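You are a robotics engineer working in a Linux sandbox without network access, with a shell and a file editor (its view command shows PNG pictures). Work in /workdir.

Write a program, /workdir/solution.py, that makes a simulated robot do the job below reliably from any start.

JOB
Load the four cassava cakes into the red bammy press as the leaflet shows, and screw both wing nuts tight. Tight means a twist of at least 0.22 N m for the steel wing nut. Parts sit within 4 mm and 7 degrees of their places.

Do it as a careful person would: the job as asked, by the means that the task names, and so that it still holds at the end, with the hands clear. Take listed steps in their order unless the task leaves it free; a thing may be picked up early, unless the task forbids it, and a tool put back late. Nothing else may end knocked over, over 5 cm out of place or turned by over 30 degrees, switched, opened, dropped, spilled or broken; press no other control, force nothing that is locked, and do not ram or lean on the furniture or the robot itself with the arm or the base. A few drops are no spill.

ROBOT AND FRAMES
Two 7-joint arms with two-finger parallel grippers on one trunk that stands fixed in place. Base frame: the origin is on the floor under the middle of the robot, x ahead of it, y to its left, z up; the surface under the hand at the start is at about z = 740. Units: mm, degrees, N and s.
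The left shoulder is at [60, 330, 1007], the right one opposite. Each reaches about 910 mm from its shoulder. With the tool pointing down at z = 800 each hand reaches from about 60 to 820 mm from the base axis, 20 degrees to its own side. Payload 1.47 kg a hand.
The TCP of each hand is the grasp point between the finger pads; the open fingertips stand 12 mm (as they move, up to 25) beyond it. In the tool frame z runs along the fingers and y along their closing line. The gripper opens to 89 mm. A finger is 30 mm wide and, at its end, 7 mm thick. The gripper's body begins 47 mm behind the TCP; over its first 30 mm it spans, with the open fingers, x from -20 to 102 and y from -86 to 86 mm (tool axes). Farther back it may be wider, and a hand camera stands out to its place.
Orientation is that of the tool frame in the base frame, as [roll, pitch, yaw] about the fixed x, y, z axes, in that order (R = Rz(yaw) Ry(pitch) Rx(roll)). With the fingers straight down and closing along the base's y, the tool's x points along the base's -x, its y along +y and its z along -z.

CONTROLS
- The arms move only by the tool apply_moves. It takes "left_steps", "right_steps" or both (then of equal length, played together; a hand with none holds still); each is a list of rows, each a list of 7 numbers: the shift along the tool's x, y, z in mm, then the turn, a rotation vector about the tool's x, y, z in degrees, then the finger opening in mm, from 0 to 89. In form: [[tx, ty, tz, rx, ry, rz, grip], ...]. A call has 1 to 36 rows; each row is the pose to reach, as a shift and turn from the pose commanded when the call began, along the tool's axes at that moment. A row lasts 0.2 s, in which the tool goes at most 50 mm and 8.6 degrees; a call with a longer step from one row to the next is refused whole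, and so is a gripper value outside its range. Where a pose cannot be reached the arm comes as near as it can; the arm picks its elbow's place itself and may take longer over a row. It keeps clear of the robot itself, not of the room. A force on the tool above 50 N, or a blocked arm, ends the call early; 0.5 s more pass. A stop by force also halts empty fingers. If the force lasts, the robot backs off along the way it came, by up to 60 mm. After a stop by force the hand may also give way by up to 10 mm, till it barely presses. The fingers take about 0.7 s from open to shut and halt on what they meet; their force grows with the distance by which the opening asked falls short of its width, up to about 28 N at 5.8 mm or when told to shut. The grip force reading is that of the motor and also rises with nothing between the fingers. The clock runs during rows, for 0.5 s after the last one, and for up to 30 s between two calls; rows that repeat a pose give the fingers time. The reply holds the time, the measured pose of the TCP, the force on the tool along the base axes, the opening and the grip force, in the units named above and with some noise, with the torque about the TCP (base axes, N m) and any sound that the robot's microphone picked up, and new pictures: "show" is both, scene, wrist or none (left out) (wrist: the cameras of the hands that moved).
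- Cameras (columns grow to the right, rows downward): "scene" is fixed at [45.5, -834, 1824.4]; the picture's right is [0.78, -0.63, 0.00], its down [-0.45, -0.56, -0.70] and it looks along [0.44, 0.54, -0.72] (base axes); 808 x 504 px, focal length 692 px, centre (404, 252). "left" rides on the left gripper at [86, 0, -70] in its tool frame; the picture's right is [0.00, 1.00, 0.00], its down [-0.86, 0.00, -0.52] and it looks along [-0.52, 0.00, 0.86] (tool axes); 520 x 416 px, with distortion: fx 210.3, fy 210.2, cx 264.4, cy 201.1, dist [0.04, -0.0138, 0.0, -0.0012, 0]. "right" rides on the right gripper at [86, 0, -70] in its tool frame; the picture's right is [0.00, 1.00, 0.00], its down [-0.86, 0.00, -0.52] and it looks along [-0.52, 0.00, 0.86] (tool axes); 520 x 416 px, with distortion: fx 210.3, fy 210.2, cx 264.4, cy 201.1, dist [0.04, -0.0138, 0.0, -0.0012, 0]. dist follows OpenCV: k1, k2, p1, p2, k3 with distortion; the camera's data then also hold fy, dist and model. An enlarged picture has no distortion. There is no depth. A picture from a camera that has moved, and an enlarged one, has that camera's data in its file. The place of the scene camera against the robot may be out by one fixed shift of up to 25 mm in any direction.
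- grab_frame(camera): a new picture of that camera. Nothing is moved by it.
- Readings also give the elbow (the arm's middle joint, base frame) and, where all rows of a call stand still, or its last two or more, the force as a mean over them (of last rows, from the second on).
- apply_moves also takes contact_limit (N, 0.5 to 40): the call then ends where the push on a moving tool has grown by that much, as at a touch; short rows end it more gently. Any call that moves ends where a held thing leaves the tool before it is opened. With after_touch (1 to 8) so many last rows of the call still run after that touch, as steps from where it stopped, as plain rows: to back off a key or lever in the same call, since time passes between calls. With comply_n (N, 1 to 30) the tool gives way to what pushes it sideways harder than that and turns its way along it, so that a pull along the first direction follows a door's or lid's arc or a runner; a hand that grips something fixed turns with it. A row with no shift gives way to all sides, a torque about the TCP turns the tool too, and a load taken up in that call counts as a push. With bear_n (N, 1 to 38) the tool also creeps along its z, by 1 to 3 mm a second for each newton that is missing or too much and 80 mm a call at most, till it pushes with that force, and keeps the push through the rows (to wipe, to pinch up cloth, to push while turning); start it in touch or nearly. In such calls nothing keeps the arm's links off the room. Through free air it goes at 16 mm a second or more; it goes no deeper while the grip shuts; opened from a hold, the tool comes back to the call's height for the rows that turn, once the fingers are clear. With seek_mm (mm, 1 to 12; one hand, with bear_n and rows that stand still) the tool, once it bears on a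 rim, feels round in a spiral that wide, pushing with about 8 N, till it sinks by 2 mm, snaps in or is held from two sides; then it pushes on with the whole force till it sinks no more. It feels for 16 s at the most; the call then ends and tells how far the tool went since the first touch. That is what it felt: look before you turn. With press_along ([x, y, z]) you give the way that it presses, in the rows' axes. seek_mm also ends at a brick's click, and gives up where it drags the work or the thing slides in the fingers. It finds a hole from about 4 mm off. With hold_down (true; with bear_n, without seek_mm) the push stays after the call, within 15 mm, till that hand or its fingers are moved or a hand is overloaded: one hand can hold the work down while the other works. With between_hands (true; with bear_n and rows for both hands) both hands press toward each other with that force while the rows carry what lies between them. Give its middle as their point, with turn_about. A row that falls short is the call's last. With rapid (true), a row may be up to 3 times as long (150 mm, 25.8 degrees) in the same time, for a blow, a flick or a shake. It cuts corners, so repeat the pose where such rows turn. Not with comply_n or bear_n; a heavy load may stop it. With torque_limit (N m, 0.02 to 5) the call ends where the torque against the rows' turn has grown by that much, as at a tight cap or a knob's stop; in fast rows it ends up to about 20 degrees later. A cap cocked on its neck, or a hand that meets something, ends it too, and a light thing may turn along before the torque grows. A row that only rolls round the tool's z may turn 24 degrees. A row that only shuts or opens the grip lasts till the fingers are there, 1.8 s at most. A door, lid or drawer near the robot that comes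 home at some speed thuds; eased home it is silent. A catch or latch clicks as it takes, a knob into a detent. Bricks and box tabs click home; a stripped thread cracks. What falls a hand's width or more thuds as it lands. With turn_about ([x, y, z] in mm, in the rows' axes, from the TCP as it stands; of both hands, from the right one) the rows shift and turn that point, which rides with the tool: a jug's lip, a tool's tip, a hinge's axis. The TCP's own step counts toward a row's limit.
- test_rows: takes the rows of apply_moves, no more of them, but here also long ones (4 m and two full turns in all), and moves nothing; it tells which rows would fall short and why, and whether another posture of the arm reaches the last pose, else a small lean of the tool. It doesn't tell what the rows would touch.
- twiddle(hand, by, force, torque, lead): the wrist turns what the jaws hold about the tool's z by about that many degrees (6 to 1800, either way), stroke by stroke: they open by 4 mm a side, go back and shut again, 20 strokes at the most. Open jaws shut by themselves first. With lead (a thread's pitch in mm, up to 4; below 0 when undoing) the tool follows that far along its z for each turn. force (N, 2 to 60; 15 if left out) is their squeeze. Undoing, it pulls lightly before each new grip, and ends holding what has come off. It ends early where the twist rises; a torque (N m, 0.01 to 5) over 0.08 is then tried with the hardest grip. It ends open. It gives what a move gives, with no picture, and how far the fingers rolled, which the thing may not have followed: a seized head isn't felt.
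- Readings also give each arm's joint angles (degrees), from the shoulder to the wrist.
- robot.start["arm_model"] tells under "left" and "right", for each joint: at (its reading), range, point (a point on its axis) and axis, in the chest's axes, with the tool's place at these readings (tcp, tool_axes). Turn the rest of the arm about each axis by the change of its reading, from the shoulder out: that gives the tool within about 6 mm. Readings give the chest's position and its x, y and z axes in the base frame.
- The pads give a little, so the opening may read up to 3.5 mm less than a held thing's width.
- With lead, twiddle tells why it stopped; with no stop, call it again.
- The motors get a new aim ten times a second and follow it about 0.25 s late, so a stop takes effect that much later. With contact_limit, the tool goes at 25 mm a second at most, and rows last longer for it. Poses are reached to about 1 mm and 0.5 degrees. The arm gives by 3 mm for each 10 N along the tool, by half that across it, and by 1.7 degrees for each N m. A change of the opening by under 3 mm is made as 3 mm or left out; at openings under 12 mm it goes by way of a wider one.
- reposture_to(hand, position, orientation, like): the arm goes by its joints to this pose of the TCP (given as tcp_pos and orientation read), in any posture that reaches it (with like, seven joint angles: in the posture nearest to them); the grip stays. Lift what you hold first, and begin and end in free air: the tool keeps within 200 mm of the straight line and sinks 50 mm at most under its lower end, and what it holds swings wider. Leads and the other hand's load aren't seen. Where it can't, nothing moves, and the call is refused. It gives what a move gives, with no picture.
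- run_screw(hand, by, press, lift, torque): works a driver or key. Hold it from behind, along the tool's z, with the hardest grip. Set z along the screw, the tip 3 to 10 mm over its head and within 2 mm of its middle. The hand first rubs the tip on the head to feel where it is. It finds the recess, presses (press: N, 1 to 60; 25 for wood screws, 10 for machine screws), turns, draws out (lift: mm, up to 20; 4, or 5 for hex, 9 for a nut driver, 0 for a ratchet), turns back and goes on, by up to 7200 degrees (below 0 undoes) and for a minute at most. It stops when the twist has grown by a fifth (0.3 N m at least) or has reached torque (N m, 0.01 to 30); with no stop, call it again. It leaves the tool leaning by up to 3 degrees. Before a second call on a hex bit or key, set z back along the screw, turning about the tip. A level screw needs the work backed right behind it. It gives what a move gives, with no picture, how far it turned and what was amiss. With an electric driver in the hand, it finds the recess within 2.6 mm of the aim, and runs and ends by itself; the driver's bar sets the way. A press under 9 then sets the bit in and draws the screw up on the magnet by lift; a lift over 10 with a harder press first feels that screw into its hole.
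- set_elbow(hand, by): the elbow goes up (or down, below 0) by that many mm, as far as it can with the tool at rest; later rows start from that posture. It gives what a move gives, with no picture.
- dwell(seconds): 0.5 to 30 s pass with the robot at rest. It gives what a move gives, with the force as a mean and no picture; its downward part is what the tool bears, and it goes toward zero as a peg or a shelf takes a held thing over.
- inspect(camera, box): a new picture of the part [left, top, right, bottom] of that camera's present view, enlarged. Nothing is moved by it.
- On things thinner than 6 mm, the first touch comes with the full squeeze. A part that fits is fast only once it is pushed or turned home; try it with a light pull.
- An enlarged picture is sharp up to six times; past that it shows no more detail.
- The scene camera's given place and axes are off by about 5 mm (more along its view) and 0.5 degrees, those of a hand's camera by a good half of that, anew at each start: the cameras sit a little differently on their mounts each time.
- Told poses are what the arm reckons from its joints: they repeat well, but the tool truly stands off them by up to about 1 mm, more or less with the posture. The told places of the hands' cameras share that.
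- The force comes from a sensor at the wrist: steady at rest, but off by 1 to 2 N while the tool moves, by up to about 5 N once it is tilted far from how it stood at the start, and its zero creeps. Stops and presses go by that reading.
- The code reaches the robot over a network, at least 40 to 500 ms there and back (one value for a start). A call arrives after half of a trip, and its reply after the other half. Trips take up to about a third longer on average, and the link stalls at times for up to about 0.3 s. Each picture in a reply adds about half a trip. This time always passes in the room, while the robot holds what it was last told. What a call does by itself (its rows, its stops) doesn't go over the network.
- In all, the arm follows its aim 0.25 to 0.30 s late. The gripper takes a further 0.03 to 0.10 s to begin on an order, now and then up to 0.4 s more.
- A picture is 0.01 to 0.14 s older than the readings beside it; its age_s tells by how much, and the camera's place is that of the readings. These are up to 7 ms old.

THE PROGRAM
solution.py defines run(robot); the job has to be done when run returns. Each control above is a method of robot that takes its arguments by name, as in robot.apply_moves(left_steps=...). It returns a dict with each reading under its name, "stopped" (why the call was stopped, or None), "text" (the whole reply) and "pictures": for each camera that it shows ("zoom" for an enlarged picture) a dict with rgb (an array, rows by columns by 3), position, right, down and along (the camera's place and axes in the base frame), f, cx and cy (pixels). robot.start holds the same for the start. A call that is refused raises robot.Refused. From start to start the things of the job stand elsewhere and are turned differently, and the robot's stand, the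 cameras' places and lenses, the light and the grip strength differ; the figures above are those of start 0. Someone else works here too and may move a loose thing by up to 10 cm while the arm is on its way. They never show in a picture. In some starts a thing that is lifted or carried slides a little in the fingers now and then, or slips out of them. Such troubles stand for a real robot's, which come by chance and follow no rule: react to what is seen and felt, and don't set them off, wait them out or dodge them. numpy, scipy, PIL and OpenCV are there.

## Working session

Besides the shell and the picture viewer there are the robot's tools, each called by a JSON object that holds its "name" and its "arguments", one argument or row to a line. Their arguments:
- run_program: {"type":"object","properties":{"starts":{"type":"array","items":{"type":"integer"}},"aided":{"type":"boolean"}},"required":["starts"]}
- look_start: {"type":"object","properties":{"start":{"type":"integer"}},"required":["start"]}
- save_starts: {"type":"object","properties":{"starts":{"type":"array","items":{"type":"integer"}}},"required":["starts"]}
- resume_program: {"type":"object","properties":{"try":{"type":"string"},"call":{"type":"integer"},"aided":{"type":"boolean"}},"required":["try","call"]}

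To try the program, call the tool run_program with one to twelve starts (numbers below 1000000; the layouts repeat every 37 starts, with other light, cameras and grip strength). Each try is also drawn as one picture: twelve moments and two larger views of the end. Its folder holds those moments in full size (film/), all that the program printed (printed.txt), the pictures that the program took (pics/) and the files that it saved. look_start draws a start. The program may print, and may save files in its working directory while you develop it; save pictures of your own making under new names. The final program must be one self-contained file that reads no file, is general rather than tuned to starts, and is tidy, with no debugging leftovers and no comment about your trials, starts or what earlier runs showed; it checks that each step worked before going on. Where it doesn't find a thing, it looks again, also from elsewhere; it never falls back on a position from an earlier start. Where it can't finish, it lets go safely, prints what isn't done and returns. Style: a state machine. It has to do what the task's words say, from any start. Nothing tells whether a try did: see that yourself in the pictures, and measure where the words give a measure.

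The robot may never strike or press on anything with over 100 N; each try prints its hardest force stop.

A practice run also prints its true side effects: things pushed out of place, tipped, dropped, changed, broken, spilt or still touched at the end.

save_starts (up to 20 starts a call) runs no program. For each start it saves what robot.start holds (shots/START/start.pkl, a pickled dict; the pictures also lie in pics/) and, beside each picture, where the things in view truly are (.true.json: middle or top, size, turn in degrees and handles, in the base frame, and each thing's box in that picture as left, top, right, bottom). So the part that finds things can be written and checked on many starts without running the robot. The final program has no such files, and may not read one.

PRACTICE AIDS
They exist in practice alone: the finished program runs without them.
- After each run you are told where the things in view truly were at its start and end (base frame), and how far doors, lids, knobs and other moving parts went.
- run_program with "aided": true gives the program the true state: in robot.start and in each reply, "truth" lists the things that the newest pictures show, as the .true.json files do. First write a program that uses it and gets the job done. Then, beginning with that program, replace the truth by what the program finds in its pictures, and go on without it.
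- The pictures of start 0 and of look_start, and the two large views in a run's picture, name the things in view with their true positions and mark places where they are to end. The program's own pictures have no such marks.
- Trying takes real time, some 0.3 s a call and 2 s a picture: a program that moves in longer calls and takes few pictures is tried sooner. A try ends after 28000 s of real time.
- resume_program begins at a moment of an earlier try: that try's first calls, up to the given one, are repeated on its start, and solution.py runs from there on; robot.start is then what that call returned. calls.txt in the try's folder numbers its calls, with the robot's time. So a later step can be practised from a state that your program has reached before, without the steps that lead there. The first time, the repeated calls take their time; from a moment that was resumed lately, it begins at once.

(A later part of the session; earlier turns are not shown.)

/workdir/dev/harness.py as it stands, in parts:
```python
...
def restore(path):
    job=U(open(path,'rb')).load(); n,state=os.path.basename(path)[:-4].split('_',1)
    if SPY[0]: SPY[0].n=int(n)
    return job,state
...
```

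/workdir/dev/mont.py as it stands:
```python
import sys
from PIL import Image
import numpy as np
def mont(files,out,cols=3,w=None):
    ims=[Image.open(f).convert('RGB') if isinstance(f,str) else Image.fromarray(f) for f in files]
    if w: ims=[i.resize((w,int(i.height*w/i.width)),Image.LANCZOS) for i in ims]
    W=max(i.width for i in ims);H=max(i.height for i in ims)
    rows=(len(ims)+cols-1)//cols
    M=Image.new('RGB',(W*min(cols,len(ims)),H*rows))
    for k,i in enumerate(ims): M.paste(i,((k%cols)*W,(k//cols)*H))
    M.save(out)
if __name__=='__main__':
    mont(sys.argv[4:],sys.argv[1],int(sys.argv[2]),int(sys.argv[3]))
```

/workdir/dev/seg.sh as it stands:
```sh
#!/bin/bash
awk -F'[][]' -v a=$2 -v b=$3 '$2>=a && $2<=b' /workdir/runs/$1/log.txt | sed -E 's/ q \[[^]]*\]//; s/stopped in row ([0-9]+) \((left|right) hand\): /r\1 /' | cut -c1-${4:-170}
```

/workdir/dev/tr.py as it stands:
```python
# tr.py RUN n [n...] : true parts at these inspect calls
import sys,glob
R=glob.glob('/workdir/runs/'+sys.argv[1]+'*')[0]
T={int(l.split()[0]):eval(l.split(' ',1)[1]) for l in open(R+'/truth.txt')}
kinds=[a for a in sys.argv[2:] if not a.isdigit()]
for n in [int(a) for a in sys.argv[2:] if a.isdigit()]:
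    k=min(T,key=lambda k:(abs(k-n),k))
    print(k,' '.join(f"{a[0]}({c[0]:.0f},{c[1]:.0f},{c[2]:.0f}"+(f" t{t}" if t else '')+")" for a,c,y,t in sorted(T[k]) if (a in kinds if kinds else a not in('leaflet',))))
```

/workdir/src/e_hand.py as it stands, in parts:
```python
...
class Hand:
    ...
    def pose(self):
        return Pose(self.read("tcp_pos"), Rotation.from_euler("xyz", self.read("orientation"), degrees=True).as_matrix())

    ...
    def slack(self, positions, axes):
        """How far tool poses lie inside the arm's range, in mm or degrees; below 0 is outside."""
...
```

```bash
cd /workdir; dev/seg.sh 044_start2344 266 284 150 | grep -v inspect; grep -E "^\[(3[4-6][0-9])\] (#|==)" runs/044_start2344/log.txt | cut -c1-100 | tail -22 | tr '\n' '|'; echo; python dev/tr.py 044_start2344 272 277 279 281 300 340 bar | cut -c1-100; sed -n '/    def replan/,/^    def [a-z_]*(self.*:$/p' src/f_plan.py; grep -h REFUSED runs/0[2-4]*/log.txt | cut -c1-150 | head -5; python - <<'E'
from PIL import Image
n=['270','272','277','279','281','283']
import os
ims=[Image.open(f'/workdir/runs/044_start2344/dbg/{k}.jpg').convert('RGB') for k in n if os.path.exists(f'/workdir/runs/044_start2344/dbg/{k}.jpg')]
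W,H=450,360
o=Image.new('RGB',(3*W,2*H))
for i,im in enumerate(ims): o.paste(im.resize((W,H)),((i%3)*W,(i//3)*H))
o.save('/workdir/view/s2344.png')
E
```

```text
[266] # target 0.91 163 [-0.65  0.68 -0.07]
[266] # in slot plunger 2 0.96 108 [-0.35 -0.02  0.08] lean 0.4
[266] == choose real 648
[266] # move bar right 0 18 [ 534.7  -149.16  749.  ] 0 tilt 0 0
[266] == fetch real 653
[267] l apply 36  t586 [629.5, 484.5, 1025.7] [179.9, 7.0, 18.9] F [0.2, 0.3, 1.0] op 30.0 30.8 0.0 
[268] l apply 14  t590 [561.1, 580.3, 1056.0] [180.0, 0.3, -63.5] F [0.6, 0.3, 0.3] op 30.0 30.8 0.2 
[269] r apply 20  t595 [662.2, -68.6, 897.2] [-179.8, 0.3, 90.0] F [-0.1, 0.1, -0.1] op 89.0 88.5 0.1 
[270] # stud 0.47 30 [ 1.08 -3.22 -0.  ]
[271] r apply 7  t598 [532.6, -79.4, 836.1] [179.8, 0.2, 91.2] F [-0.2, 0.0, 0.0] op 48.0 48.3 0.1 
[272] # pick shift [-1.19 -2.86  0.  ] [ 0.  0. -1.] gap 12.0
[273] r apply 3  t600 [532.1, -82.4, 809.2] [-179.8, -0.2, 90.6] F [-0.4, 0.1, 0.1] op 48.0 48.3 0.0 
[274] r apply 11 {'contact_limit': 6} t603 [532.1, -81.9, 766.7] [-179.8, -0.2, 90.6] F [-0.3, 0.1, 0.0] op 48.0 48.3 0.1 
[275] r apply 3  t605 [531.9, -82.0, 766.5] [179.8, -0.4, 90.6] F [-0.4, -0.2, 0.1] op 25.0 33.8 25.2 
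[275] == carry real 680
[276] r apply 12  t608 [660.7, -68.8, 899.7] [-179.3, 0.4, 87.8] F [-4.9, -0.3, -1.3] op 25.0 35.3 27.3 
[276] == set_in real 684
[277] # held 0.52 100 [ 7.84 -1.61 11.98] lean 11.3
[277] # new goal None
[277] == carry real 686
[278] r apply 3  t610 [662.4, -68.3, 901.3] [179.9, 0.1, 89.8] F [-6.1, -0.1, -1.8] op 25.0 36.5 28.1 
[278] == set_in real 687
[279] # held 0.47 135 [10.14 -2.03 17.37] lean 17.8
[279] # new goal None
[279] == carry real 689
[280] r apply 3  t612 [662.4, -68.4, 901.8] [179.9, 0.0, 89.8] F [-5.9, 0.3, -1.7] op 25.0 36.5 27.5 
[280] == set_in real 691
[281] # held 0.41 180 [13.15  1.01 23.33] lean 18.3
[281] # new goal None
[281] == carry real 692
[282] r apply 3  t614 [661.7, -68.8, 902.4] [-179.7, -0.3, 90.1] F [-5.9, 1.7, -0.8] op 25.0 36.9 27.7 
[282] == set_in real 695
[283] # held 0.43 142 [11.18 -1.46 17.66] lean 18.0
[283] # new goal None
[283] == carry real 696
[284] r apply 3  t616 [662.4, -68.5, 901.4] [-180.0, -0.1, 89.9] F [-5.8, 2.2, -1.4] op 25.0 36.9 27.9 
[284] == set_in real 698
[351] == carry real 801|[352] == set_in real 803|[353] # held 0.46 133 [10.53 -2.04 16.74] lean 17.8|[353] # new goal None|[353] == carry real 804|[354] == set_in real 806|[355] # held 0.45 143 [10.08 -1.21 18.79] lean 17.6|[355] # new goal None|[355] == carry real 807|[356] == set_in real 809|[357] # held 0.46 144 [10.35 -1.07 19.03] lean 17.8|[357] # new goal None|[357] == carry real 810|[358] == set_in real 812|[359] # held 0.28 82 [-3.01 -1.8  -7.91] lean 6.6|[359] # new goal None|[359] == carry real 813|[360] == set_in real 815|[361] # held 0.34 77 [-0.53 -2.3  -7.6 ] lean 5.4|[361] # new goal None|[361] == carry real 816|[362] == set_in real 818|
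272 b(532,-153,749)
277 b(655,-140,873 t7)
279 b(656,-140,875 t7)
281 b(656,-140,875 t7)
299 b(656,-141,875 t7)
339 b(656,-141,874 t7)
    def replan(self, move, held, to_slot):
        """A new goal for a part that has shifted in the fingers, or that would not go in."""
        self.known = {}
        hand, part, grip = move.hand, move.part, Grip(0, held.inverse(), move.width)
        pose = hand.pose @ held
        spots = self.spots(part, pose.p)[:6]
        choices = ([self.slot_goal(part.kind, move.slot, grip)] if to_slot else [],
                   self.standing_goals(part, grip, spots),
                   [self.table_goal(part, pose.R, spot, grip, cost=cost) for cost, spot in spots])
        for goals in choices:
            moves = []
            for goal in goals:
                costs, positions, axes = self.stances(hand, goal.pose @ grip.tool, goal.pose.p, goal.turns, move.width + 8)
                costs = costs + goal.cost + 0.1 * np.abs(hand.twist_of(positions, axes) - hand.twist)
                best = costs.argmin()
                moves.append(move._replace(cost=costs[best], place=Pose(positions[best], axes[best]), slot=goal.slot))
            if any(np.isfinite(option.cost) for option in moves):
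                return min(moves, key=lambda option: option.cost)
        return None

    def upright_stance(self, tool, turns, opening, without=None):
```

View /workdir/view/s2344.png

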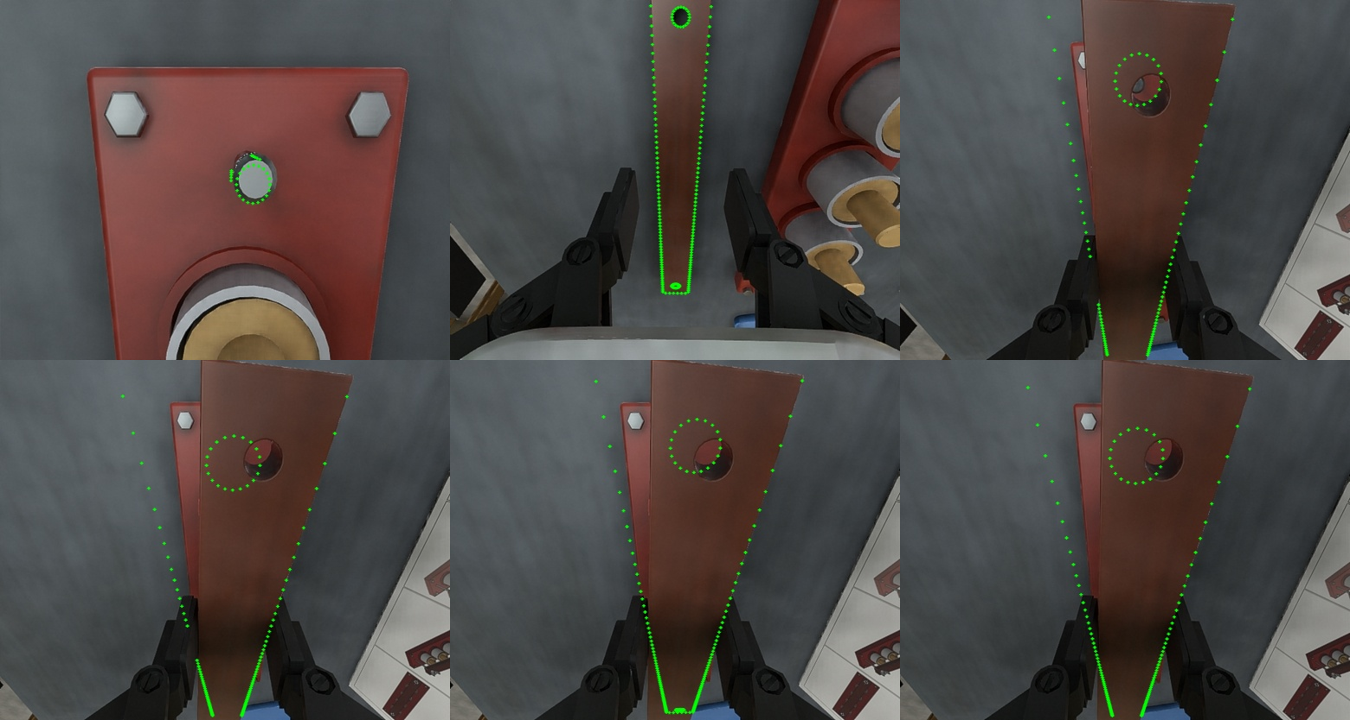

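```bash
cd /workdir
grep -n '"stud"' src/*.py | cut -c1-200; grep -n "^HOVER" src/*.py; sed -n '/    def stances/,/^    def [a-z_]*(self.*:$/p' src/f_plan.py | head -30; sed -n '/^class Shape/,/    def resting/p' src/b_shapes.py | head -32; python - <<'E'
import sys; sys.path.insert(0,'/workdir/dev')
from lib import *
rows=[]
for f in glob.glob('runs/*/st/000_survey.pkl'):
    try: job=harness.restore(f)[0]
    except Exception: continue
    for h in job.hands: rows.append([*h.pose.p*(1,h.side,1),h.twist,h.winding,h.slack(h.pose.p,h.pose.R),180-h.pose.lean])
r=np.array(rows); print(len(r)); print('x y z twist wind slack tilt'); print(np.percentile(r,[0,2,50,98,100],axis=0).round())
print(((r[:,4]<=20)|(r[:,2]<=1040)).mean())
E
```

```text
src/b_shapes.py:164:    "stud": Shape([drum(4.0, -89, -1), drum(3.0, -1, 0)], [circle(3.0, 0)], [(4.0, -70, -2)]),
src/g_job.py:198:            fit = view.locate(SHAPES["stud"], [Pose(stud)], 7, (3, 3, 0.01, 0.01, 0.01, 0.01), screens)
src/g_job.py:199:            note("stud", round(fit.quality, 2), fit.count, fit.pose.p - stud)  #dev
src/g_job.py:200:            draw(view, SHAPES["stud"], fit.pose, screens)  #dev
src/g_job.py:260:        shape, start = SHAPES["seat" if kind == "ring" else "stud"], Pose([*seat.p[:2], RIM[kind]])
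src/f_plan.py:9:HOVER = 70.0
    def stances(self, hand, tool, pivot, turns, opening, without=None):
        """The tool pose turned round a pivot: what each turn costs (inf if it cannot be), and the poses."""
        key = (hand.name, np.r_[tool.p, pivot, 100 * tool.R.ravel(), len(turns), opening].round().tobytes())
            positions, axes = pivot + about_z(turns) @ (tool.p - pivot), about_z(turns) @ tool.R
            above = np.maximum(positions + 50 * UP, np.minimum(positions + 105 * UP, positions * (1, 1, 0) + 925 * UP))
            slack = np.minimum(hand.slack(positions, axes), hand.slack(above, axes))
            costs = np.where(slack > 0, 0.4 * np.maximum(0, 25 - slack), np.inf)
            reached = np.flatnonzero(slack > 0)
            if len(reached):
                around, above = hand.gaps(positions[reached], axes[reached], opening, without)
                costs[reached] += np.sqrt((np.maximum(0, 8 - around) ** 2).sum(1))
                costs[reached[(around.min(1) < 1.2) | (above.min(1) < 0.5)]] = np.inf
            for pose in self.spoilt:
                costs += 40 * ((flat_norm(positions - pose.p) < 25) & (angle_between(axes[..., 0], pose.R[:, 0]) < 28))
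            self.known[key] = costs, positions, axes

    def best_move(self, part, pose, goals):
class Shape:
    """A thing's convex pieces and the edges that a camera sees; z is its axis, its foot at z = 0."""

    def __init__(self, solids, edges=(), walls=(), bore=0.0):
        self.solids, self.walls, self.bore = solids, walls, bore
        self.edges = list(edges)
        self.corners = np.vstack([s[1] for s in solids])
        self.low, self.high = self.corners.min(0), self.corners.max(0)
        self.middle = (self.low + self.high) / 2
        self.size = np.linalg.norm(self.corners - self.middle, axis=1).max()

    def hides(self, points, eye):
        """Which points lie behind or inside it, seen from the eye (all in its own frame)."""
        result, rays = np.zeros(len(points), bool), eye - points
        for (normals, offsets), _ in self.solids:
            room, rate = offsets - 0.3 - points @ normals.T, rays @ normals.T
            reach = room / np.where(np.abs(rate) < 1e-9, 1e-9, rate)
            result |= np.where(rate < 0, reach, 0).max(1).clip(0) < np.where(rate >= 0, reach, 1).min(1).clip(max=1)
        if self.bore:
            shares = [np.clip((z - points[:, 2:]) / (rays[:, 2:] + 1e-9), 0, 1) for z in (0, self.high[2])]
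            result &= np.maximum(*[flat_norm(points + share * rays) for share in shares]) > self.bore + 0.1
        return result

    def outline(self, pose, eye, screens=()):
        """Edge points and their tangents in its own frame, without those that are hidden."""
        here, edges = pose.local(eye), list(self.edges)
        spacing = max(2.0, 0.7 / (flat_norm(unit(here)) + 1e-6))
        for radius, low, high in self.walls:
            span = np.degrees(np.arccos(min(1.0, radius / (flat_norm(here) + 1e-6))))
            for side in (-span, span) if span > 45 else ():
                foot = toward(heading(here) + side) * radius
                edges.append(segment(foot + low * UP, foot + high * UP, spacing))
318
x y z twist wind slack tilt
[[ 285.    0. 1025.   -4.    1.  -28.    0.]
 [ 342.   42. 1028.    6.    2.  -15.    0.]
 [ 399.  171. 1074.   27.   25.   49.    0.]
 [ 487.  580. 1133.  341.   58.   95.    0.]
 [ 517.  662. 1135.  368.   75.   95.    0.]]
0.5125786163522013
```

```bash
cd /workdir && ls && wc -l src/*.py && cat src/e_hand.py
```

```text
__pycache__
dev
pics
runs
shots
solution.py
src
start0
tmp_a.py
tmp_b.py
view
   134 src/a_head.py
   210 src/b_shapes.py
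   168 src/c_view.py
   418 src/d_world.py
   293 src/e_hand.py
   310 src/f_plan.py
   525 src/g_job.py
  2058 total
# ---------------------------------------------------------------- the arms

class Trouble(Exception):
    """A step did not work out; the job looks again and goes on from what it then sees."""


def tool_axes(yaw, tilt):
    """Fingers down with the camera trailing the heading yaw; tilt leans the fingers toward it."""
    return about_z(yaw) @ turn(np.multiply.outer(tilt, [0.0, -1.0, 0.0])) @ np.diag([-1.0, 1.0, -1.0])


def straight(start, end, step):
    """Poses along the straight way from one pose to another, at most step mm apart."""
    vector = turn_vector(start.R.T @ end.R)
    count = int(max(np.linalg.norm(end.p - start.p) / step, np.linalg.norm(vector) / min(step, 7))) + 1
    return [Pose(start.p + (end.p - start.p) * s, start.R @ turn(vector * s)) for s in np.arange(1, count + 1) / count]


class Hand:
    """One arm with its gripper and camera."""

    def __init__(self, robot, name, readings, world):
        self.robot, self.name, self.readings, self.world = robot, name, readings, world
        self.side = 1 if name == "left" else -1
        self.shoulder = np.add(readings["chest position"], (60, 330 * self.side, 0))
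        self.asked = min(89.0, self.read("opening"))
        self.correction, self.calibrated = np.zeros(6), False
        place = self.shoulder + (500, 250 * self.side, 50)
        self.parking = Pose(place, tool_axes(heading(place - self.shoulder) + 90 * self.side, 0.0))

    def read(self, name):
        return self.readings[f"{self.name}_{name}"]

    @property
    def pose(self):
        return Pose(self.read("tcp_pos"), Rotation.from_euler("xyz", self.read("orientation"), degrees=True).as_matrix())

    def command(self, control, **arguments):
        reply = getattr(self.robot, control)(**arguments)
        self.readings.update(reply)
        return reply

    @property
    def gripping(self):
        return self.read("gripper_force") > 0.6

    # Reach

    def twist_of(self, positions, axes):
        """The tool's yaw against the arm's bearing, 0 to 360 over the range of the last joint."""
        return self.side * (heading(axes[..., 1]) - 90 - heading(positions - self.shoulder)) % 360

    @property
    def twist(self):
        joint = 180 + self.read("joint angles")[6]
        return joint + wrap(self.twist_of(self.pose.p, self.pose.R) - joint)

    @property
    def winding(self):
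        """How far the upper arm has wound out of the posture with the elbow on top."""
        return abs(self.read("joint angles")[2])

    def slack(self, positions, axes):
        """How far tool poses lie inside the arm's range, in mm or degrees; below 0 is outside."""
        z = axes[..., 2]
        wrist = positions - 247 * z - self.shoulder
        outward = toward(heading(wrist))
        forearm = outward
        for _ in range(3):
            inward = unit(dot(forearm, z)[..., None] * z - forearm)
            arm = wrist + 76 * inward
            length = np.linalg.norm(arm, axis=-1)
            drop = (np.arccos(np.clip((length ** 2 + 351 ** 2 - 298 ** 2) / (2 * 351 * length), -1, 1))
                    + np.radians(12.7) - np.arcsin(arm[..., 2] / length))[..., None]
            forearm = toward(heading(arm)) * np.cos(drop) - UP * np.sin(drop)
        return np.minimum.reduce([
            638 - length, flat_norm(arm) - 190, flat_norm(wrist + self.shoulder) - 290,
            3 * (angle_between(axes[..., 0], inward) - 10), 3 * (angle_between(z, forearm) - 18),
            angle_between(inward, outward) - 85])

    def gaps(self, positions, axes, opening, without=None, load=None, swept=False):
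        """For each tool pose, the free room round each point of the hand and of its load."""
        points, room = hand_points(round(opening), swept)
        if load is not None:
            points, room = np.vstack([points, load]), np.r_[room, np.zeros(len(load))]
        cloud = positions[:, None] + points @ np.swapaxes(axes, 1, 2)
        return self.world.distance(cloud, 26, without) - room, cloud[..., 2] - TABLE - room

    # Moving

    def follow(self, poses, **options):
        """Moves through the poses; gives the reason if the robot stopped on the way."""
        poses = list(poses)
        while poses:
            here, rows = self.pose, [np.zeros(6)]
            while poses and len(rows) <= 36:
                row = np.r_[here.local(poses[0].p), turn_vector(here.R.T @ poses[0].R)]
                if len(rows) > 1 and (np.linalg.norm(row[3:]) > 150 or np.linalg.norm(row[3:] - rows[-1][3:]) > 8.5):
                    break
                rows.append(row)
                poses.pop(0)
            steps = [[*map(float, row), float(self.asked)] for row in rows[1:]]
            stopped = self.command("apply_moves", **{f"{self.name}_steps": steps}, **options)["stopped"]
            if stopped:
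                return stopped
        return None

    def go(self, poses):
        """Follows the poses through free air and checks that it has arrived."""
        goal = poses[-1]
        stopped = self.follow([*poses, goal])
        if not stopped and 3 < self.pose.gap(goal)[0] < 20:
            stopped = self.follow([*straight(self.pose, goal, 10), goal])
        distance, angle = self.pose.gap(goal)
        if stopped or distance > 7 or angle > 3:
            raise Trouble(stopped or f"the {self.name} arm fell {distance:.0f} mm and {angle:.0f} degrees short")

    def go_straight(self, goal, step=20):
        self.go(straight(self.pose, goal, step))

    def settle(self, goal, tolerance=0.35):
        """Takes out what is left of the level distance to the goal."""
        for _ in range(3):
            if flat_distance(self.pose.p, goal.p) > tolerance:
                self.go([goal])

    def lower(self, goal, force, step=1.5):
        """Goes down gently until it is at the goal or meets this force; gives what is left."""
        self.follow(straight(self.pose, goal, step), contact_limit=force)
        return self.pose.p[2] - goal.p[2]

    def seek(self, width):
        """Bears down lightly and feels round in a spiral for the hole under what it holds."""
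        down = (-UP @ self.pose.R).tolist()
        self.follow([self.pose] * 2, bear_n=4.5, seek_mm=width, press_along=down)

    def wiggle(self):
        """Bears down a little and sways what it holds, so that it slips off a ledge."""
        pose = self.pose.raised(-1)
        swayed = [pose.turned(about_z(angle), pose.p) for angle in (0.8, -0.8)]
        swayed += [pose.shifted(side * pose.R[:, axis]) for axis in (1, 0) for side in (1.3, -1.3)]
        self.follow([*(pose for pose in swayed for _ in range(3)), pose])

    def rub(self, pose, force):
        """Bears down with this force and twists the fingers to and fro."""
        angles = np.r_[8:48:8, 48:-48:-8, -48:1:8].astype(float)
        self.follow([pose.turned(about_z(angle), pose.p) for angle in angles], bear_n=force)

    def roll(self, by, step, torque):
        """Turns the hand about its axis along the thread; tells whether this torque stopped it."""
        angles = np.linspace(0, by, min(36, int(abs(by) / step) + 1) + 1)[1:].tolist()
        steps = [[0.0, 0.0, max(0.0, angle) / 360 * THREAD_PITCH, 0.0, 0.0, angle, self.asked] for angle in angles]
        stopped = self.command("apply_moves", **{f"{self.name}_steps": steps}, torque_limit=torque)["stopped"]
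        if stopped and "torque" not in stopped:
            raise Trouble(stopped)
        return bool(stopped)

    def set_opening(self, opening, rows=1):
        self.asked = float(np.clip(opening, 0, 89))
        self.follow([self.pose] * rows)

    def pinch(self, width):
        """Shuts on something soft from close by, with about 2 N, and gives it time to settle."""
        for squeeze in (4.0, 5.5):
            for opening in (width + 3, width - squeeze, width - squeeze):
                self.set_opening(opening, rows=3)
            if self.read("gripper_force") > 0.9:
                return

    def snatch(self):
        """Shuts step by step on something that has turned between the fingers; tells whether it is held."""
        for opening in np.arange(2.0, self.asked - 3, 6)[::-1]:
            self.set_opening(opening)
        return self.gripping and self.read("opening") > 8

    def travel(self, goal, opening=None, load=None):
        """Rises, swings round the shoulder as low as is safe, and sinks to the goal."""
        opening = self.asked if opening is None else opening
        start = self.pose
        way = self.way(start, goal, max(opening, self.read("opening")), load)
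        rise = straight(start, way[0], 20) + way[:1] if way[0].p[2] > start.p[2] + 1 else []
        if rise and opening != self.asked:
            self.go(rise)
            rise = []
        self.asked = opening
        sink = way[-1:] + straight(way[-1], goal, 20) if way[-1].p[2] > goal.p[2] + 1 else []
        self.go(rise + way + sink)

    def way(self, start, goal, opening, load):
        def described(pose, twist):
            offset = pose.p - self.shoulder
            yaw = heading(offset) + self.side * twist
            tilt = np.degrees(np.arctan2(pose.axis @ toward(yaw), -pose.axis[2]))
            return np.r_[heading(offset), flat_norm(offset), twist, tilt, turn_vector(tool_axes(yaw, tilt).T @ pose.R)]

        a, b = described(start, self.twist), described(goal, self.twist_of(goal.p, goal.R))
        least = min(0.0, self.slack(start.p, start.R), self.slack(goal.p, goal.R)) - 2
        fine = np.linspace(0, 1, 400)[:, None]
        early, late, first, middle, last = (np.clip(n * fine - k, 0, 1) for n, k in ((2, 0), (2, 1), (3, 0), (3, 1), (3, 2)))
        # When the twist changes, when the old tilt goes and when the new one comes.
        timings = ((fine, fine, fine), (early, early, early), (late, late, late), (middle, first, last))
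        options = sorted((z + 0.2 * bulge + 2 * arch + 8 * timing, z, bulge, arch, timing)
                         for z in np.arange(min(start.p[2], goal.p[2]), 1150, 12)
                         for bulge, arch in product((0, 80, 170), (0, 80)) for timing in range(len(timings)))
        shapes, bow = {}, np.sin(np.pi * fine)
        for _, z, bulge, arch, timing in options:
            if (bulge, timing) not in shapes:
                twisted, gone, come = timings[timing]
                values = (a * (1 - np.hstack([fine, fine, twisted, *[gone] * 4]))
                          + b * np.hstack([fine, fine, twisted, *[come] * 4]))
                radius = values[:, 1:2] - bulge * bow
                axes = tool_axes(values[:, 0] + self.side * values[:, 2], values[:, 3]) @ turn(values[:, 4:])
                shapes[bulge, timing] = self.shoulder + toward(values[:, 0]) * radius, axes
            positions, axes = shapes[bulge, timing]
            positions[:, 2] = np.linspace(max(z, start.p[2]), max(z, goal.p[2]), len(fine)) + arch * bow[:, 0]
            turned = np.linalg.norm(np.diff(axes, axis=0), axis=(1, 2)) / np.radians(6.5) / np.sqrt(2)
            progress = np.r_[0, np.cumsum(np.maximum(np.linalg.norm(np.diff(positions, axis=0), axis=1) / 32, turned))]
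            rows = np.searchsorted(progress, np.linspace(0, progress[-1], int(progress[-1]) + 2)).clip(max=len(fine) - 1)
            positions, axes = positions[rows], axes[rows]
            if self.slack(positions, axes).min() > least:
                around, above = self.gaps(positions, axes, opening, load=load, swept=True)
                if around.min() > 11 and above.min() > 50:
                    return [Pose(p, R) for p, R in zip(positions, axes)]
        raise Trouble(f"the {self.name} arm has no free way")

    def untangle(self):
        """Brings the joints back to their usual posture, at the parking place."""
        orientation = Rotation.from_matrix(self.parking.R).as_euler("xyz", degrees=True)
        self.command("reposture_to", hand=self.name, position=self.parking.p.tolist(),
                     orientation=orientation.tolist(), like=[-27.0, 12.0, 0.0, 85.0, 0.0, 80.0, -90.0])

    def park(self):
        if self.pose.gap(self.parking)[0] > 10 and not (self.winding > 20 and self.pose.p[2] > 1040):
            self.travel(self.parking)
        if self.winding > 20:
            self.untangle()

    # Looking

    def view(self, box):
        reply = self.robot.inspect(camera=self.name, box=[int(value) for value in box])
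        fingers = Shape(finger_solids(self.read("opening")) + PALM)
        return View(reply["pictures"]["zoom"], self.correction, [(fingers, self.pose)])

    def look(self, point, radius):
        """An enlarged picture of what lies within the radius of this point."""
        there = (self.pose @ Pose(CAMERA_PLACE, CAMERA_AXES)).local(point)
        half = np.array([5, 4]) * np.clip(round(radius * CAMERA_FOCAL / there[2] / 4), 9, 52)
        centre = np.clip((there[:2] / there[2] * CAMERA_FOCAL + CAMERA_CENTRE).round(), half, CAMERA_SIZE - half)
        return self.view([*(centre - half), *(centre + half)])

    def viewpoint(self, point, distance, twists, slant=20):
        """The easiest pose from which the camera sees the point that far off the tool's axis."""
        twists, tilts = (grid.ravel() for grid in np.meshgrid(twists, np.arange(-30.0, 31, 10)))
        axes = tool_axes(heading(point - self.shoulder) + self.side * twists, tilts)
        positions = point - axes @ (CAMERA_PLACE + distance * turn([0, -slant, 0]) @ UP)
        around, above = self.gaps(positions, axes, 89, swept=True)
        slack = self.slack(positions, axes)
        costs = np.abs(tilts) + np.maximum(0, 25 - slack) + 0.05 * np.abs(self.twist_of(positions, axes) - self.twist)
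        costs[(slack < 0) | (around.min(1) < 12) | (above.min(1) < 55)] = np.inf
        best = costs.argmin()
        return Pose(positions[best], axes[best]) if np.isfinite(costs[best]) else None

    def calibrate(self, trust):
        """Finds how the camera sits on the hand, from the press's drain holes seen from three sides.

        The press's pose is fitted along, within trust (mm) of where it was thought to be.
        """
        press, sightings = self.world.press, []
        point = press([np.clip(press.local(self.shoulder)[0] - 20, -1, 1) * 33, 0, PLATE_TOP - TABLE])
        for first in (20, 100, 180, 260):
            pose = self.viewpoint(point, 200, np.arange(first, first + 51, 10.0)) if len(sightings) < 3 else None
            if pose:
                self.travel(pose)
                view = self.look(point, 110)
                places, pixels = drain_holes(view, press)
                sightings += [(view, places, pixels)] * (len(places) >= 9)
        if not sightings:
            return

        def moved(x):
            return Pose(press.p + (x[6], x[7], 0), about_z(x[8]) @ press.R)

        def misses(x):
            found = [(view.correct(x[:6]).project(moved(x)(places)) - pixels).ravel() for view, places, pixels in sightings]
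            return np.concatenate([*found, 0.7 * x / (4, 4, 4, 0.5, 0.5, 0.5, trust, trust, trust / 8)])

        x = least_squares(misses, np.zeros(9), loss="soft_l1", f_scale=0.5).x
        if np.median(np.abs(misses(x))) < 1:
            self.correction, self.calibrated = x[:6], True
            self.world.fixtures["press"] = moved(x)
```

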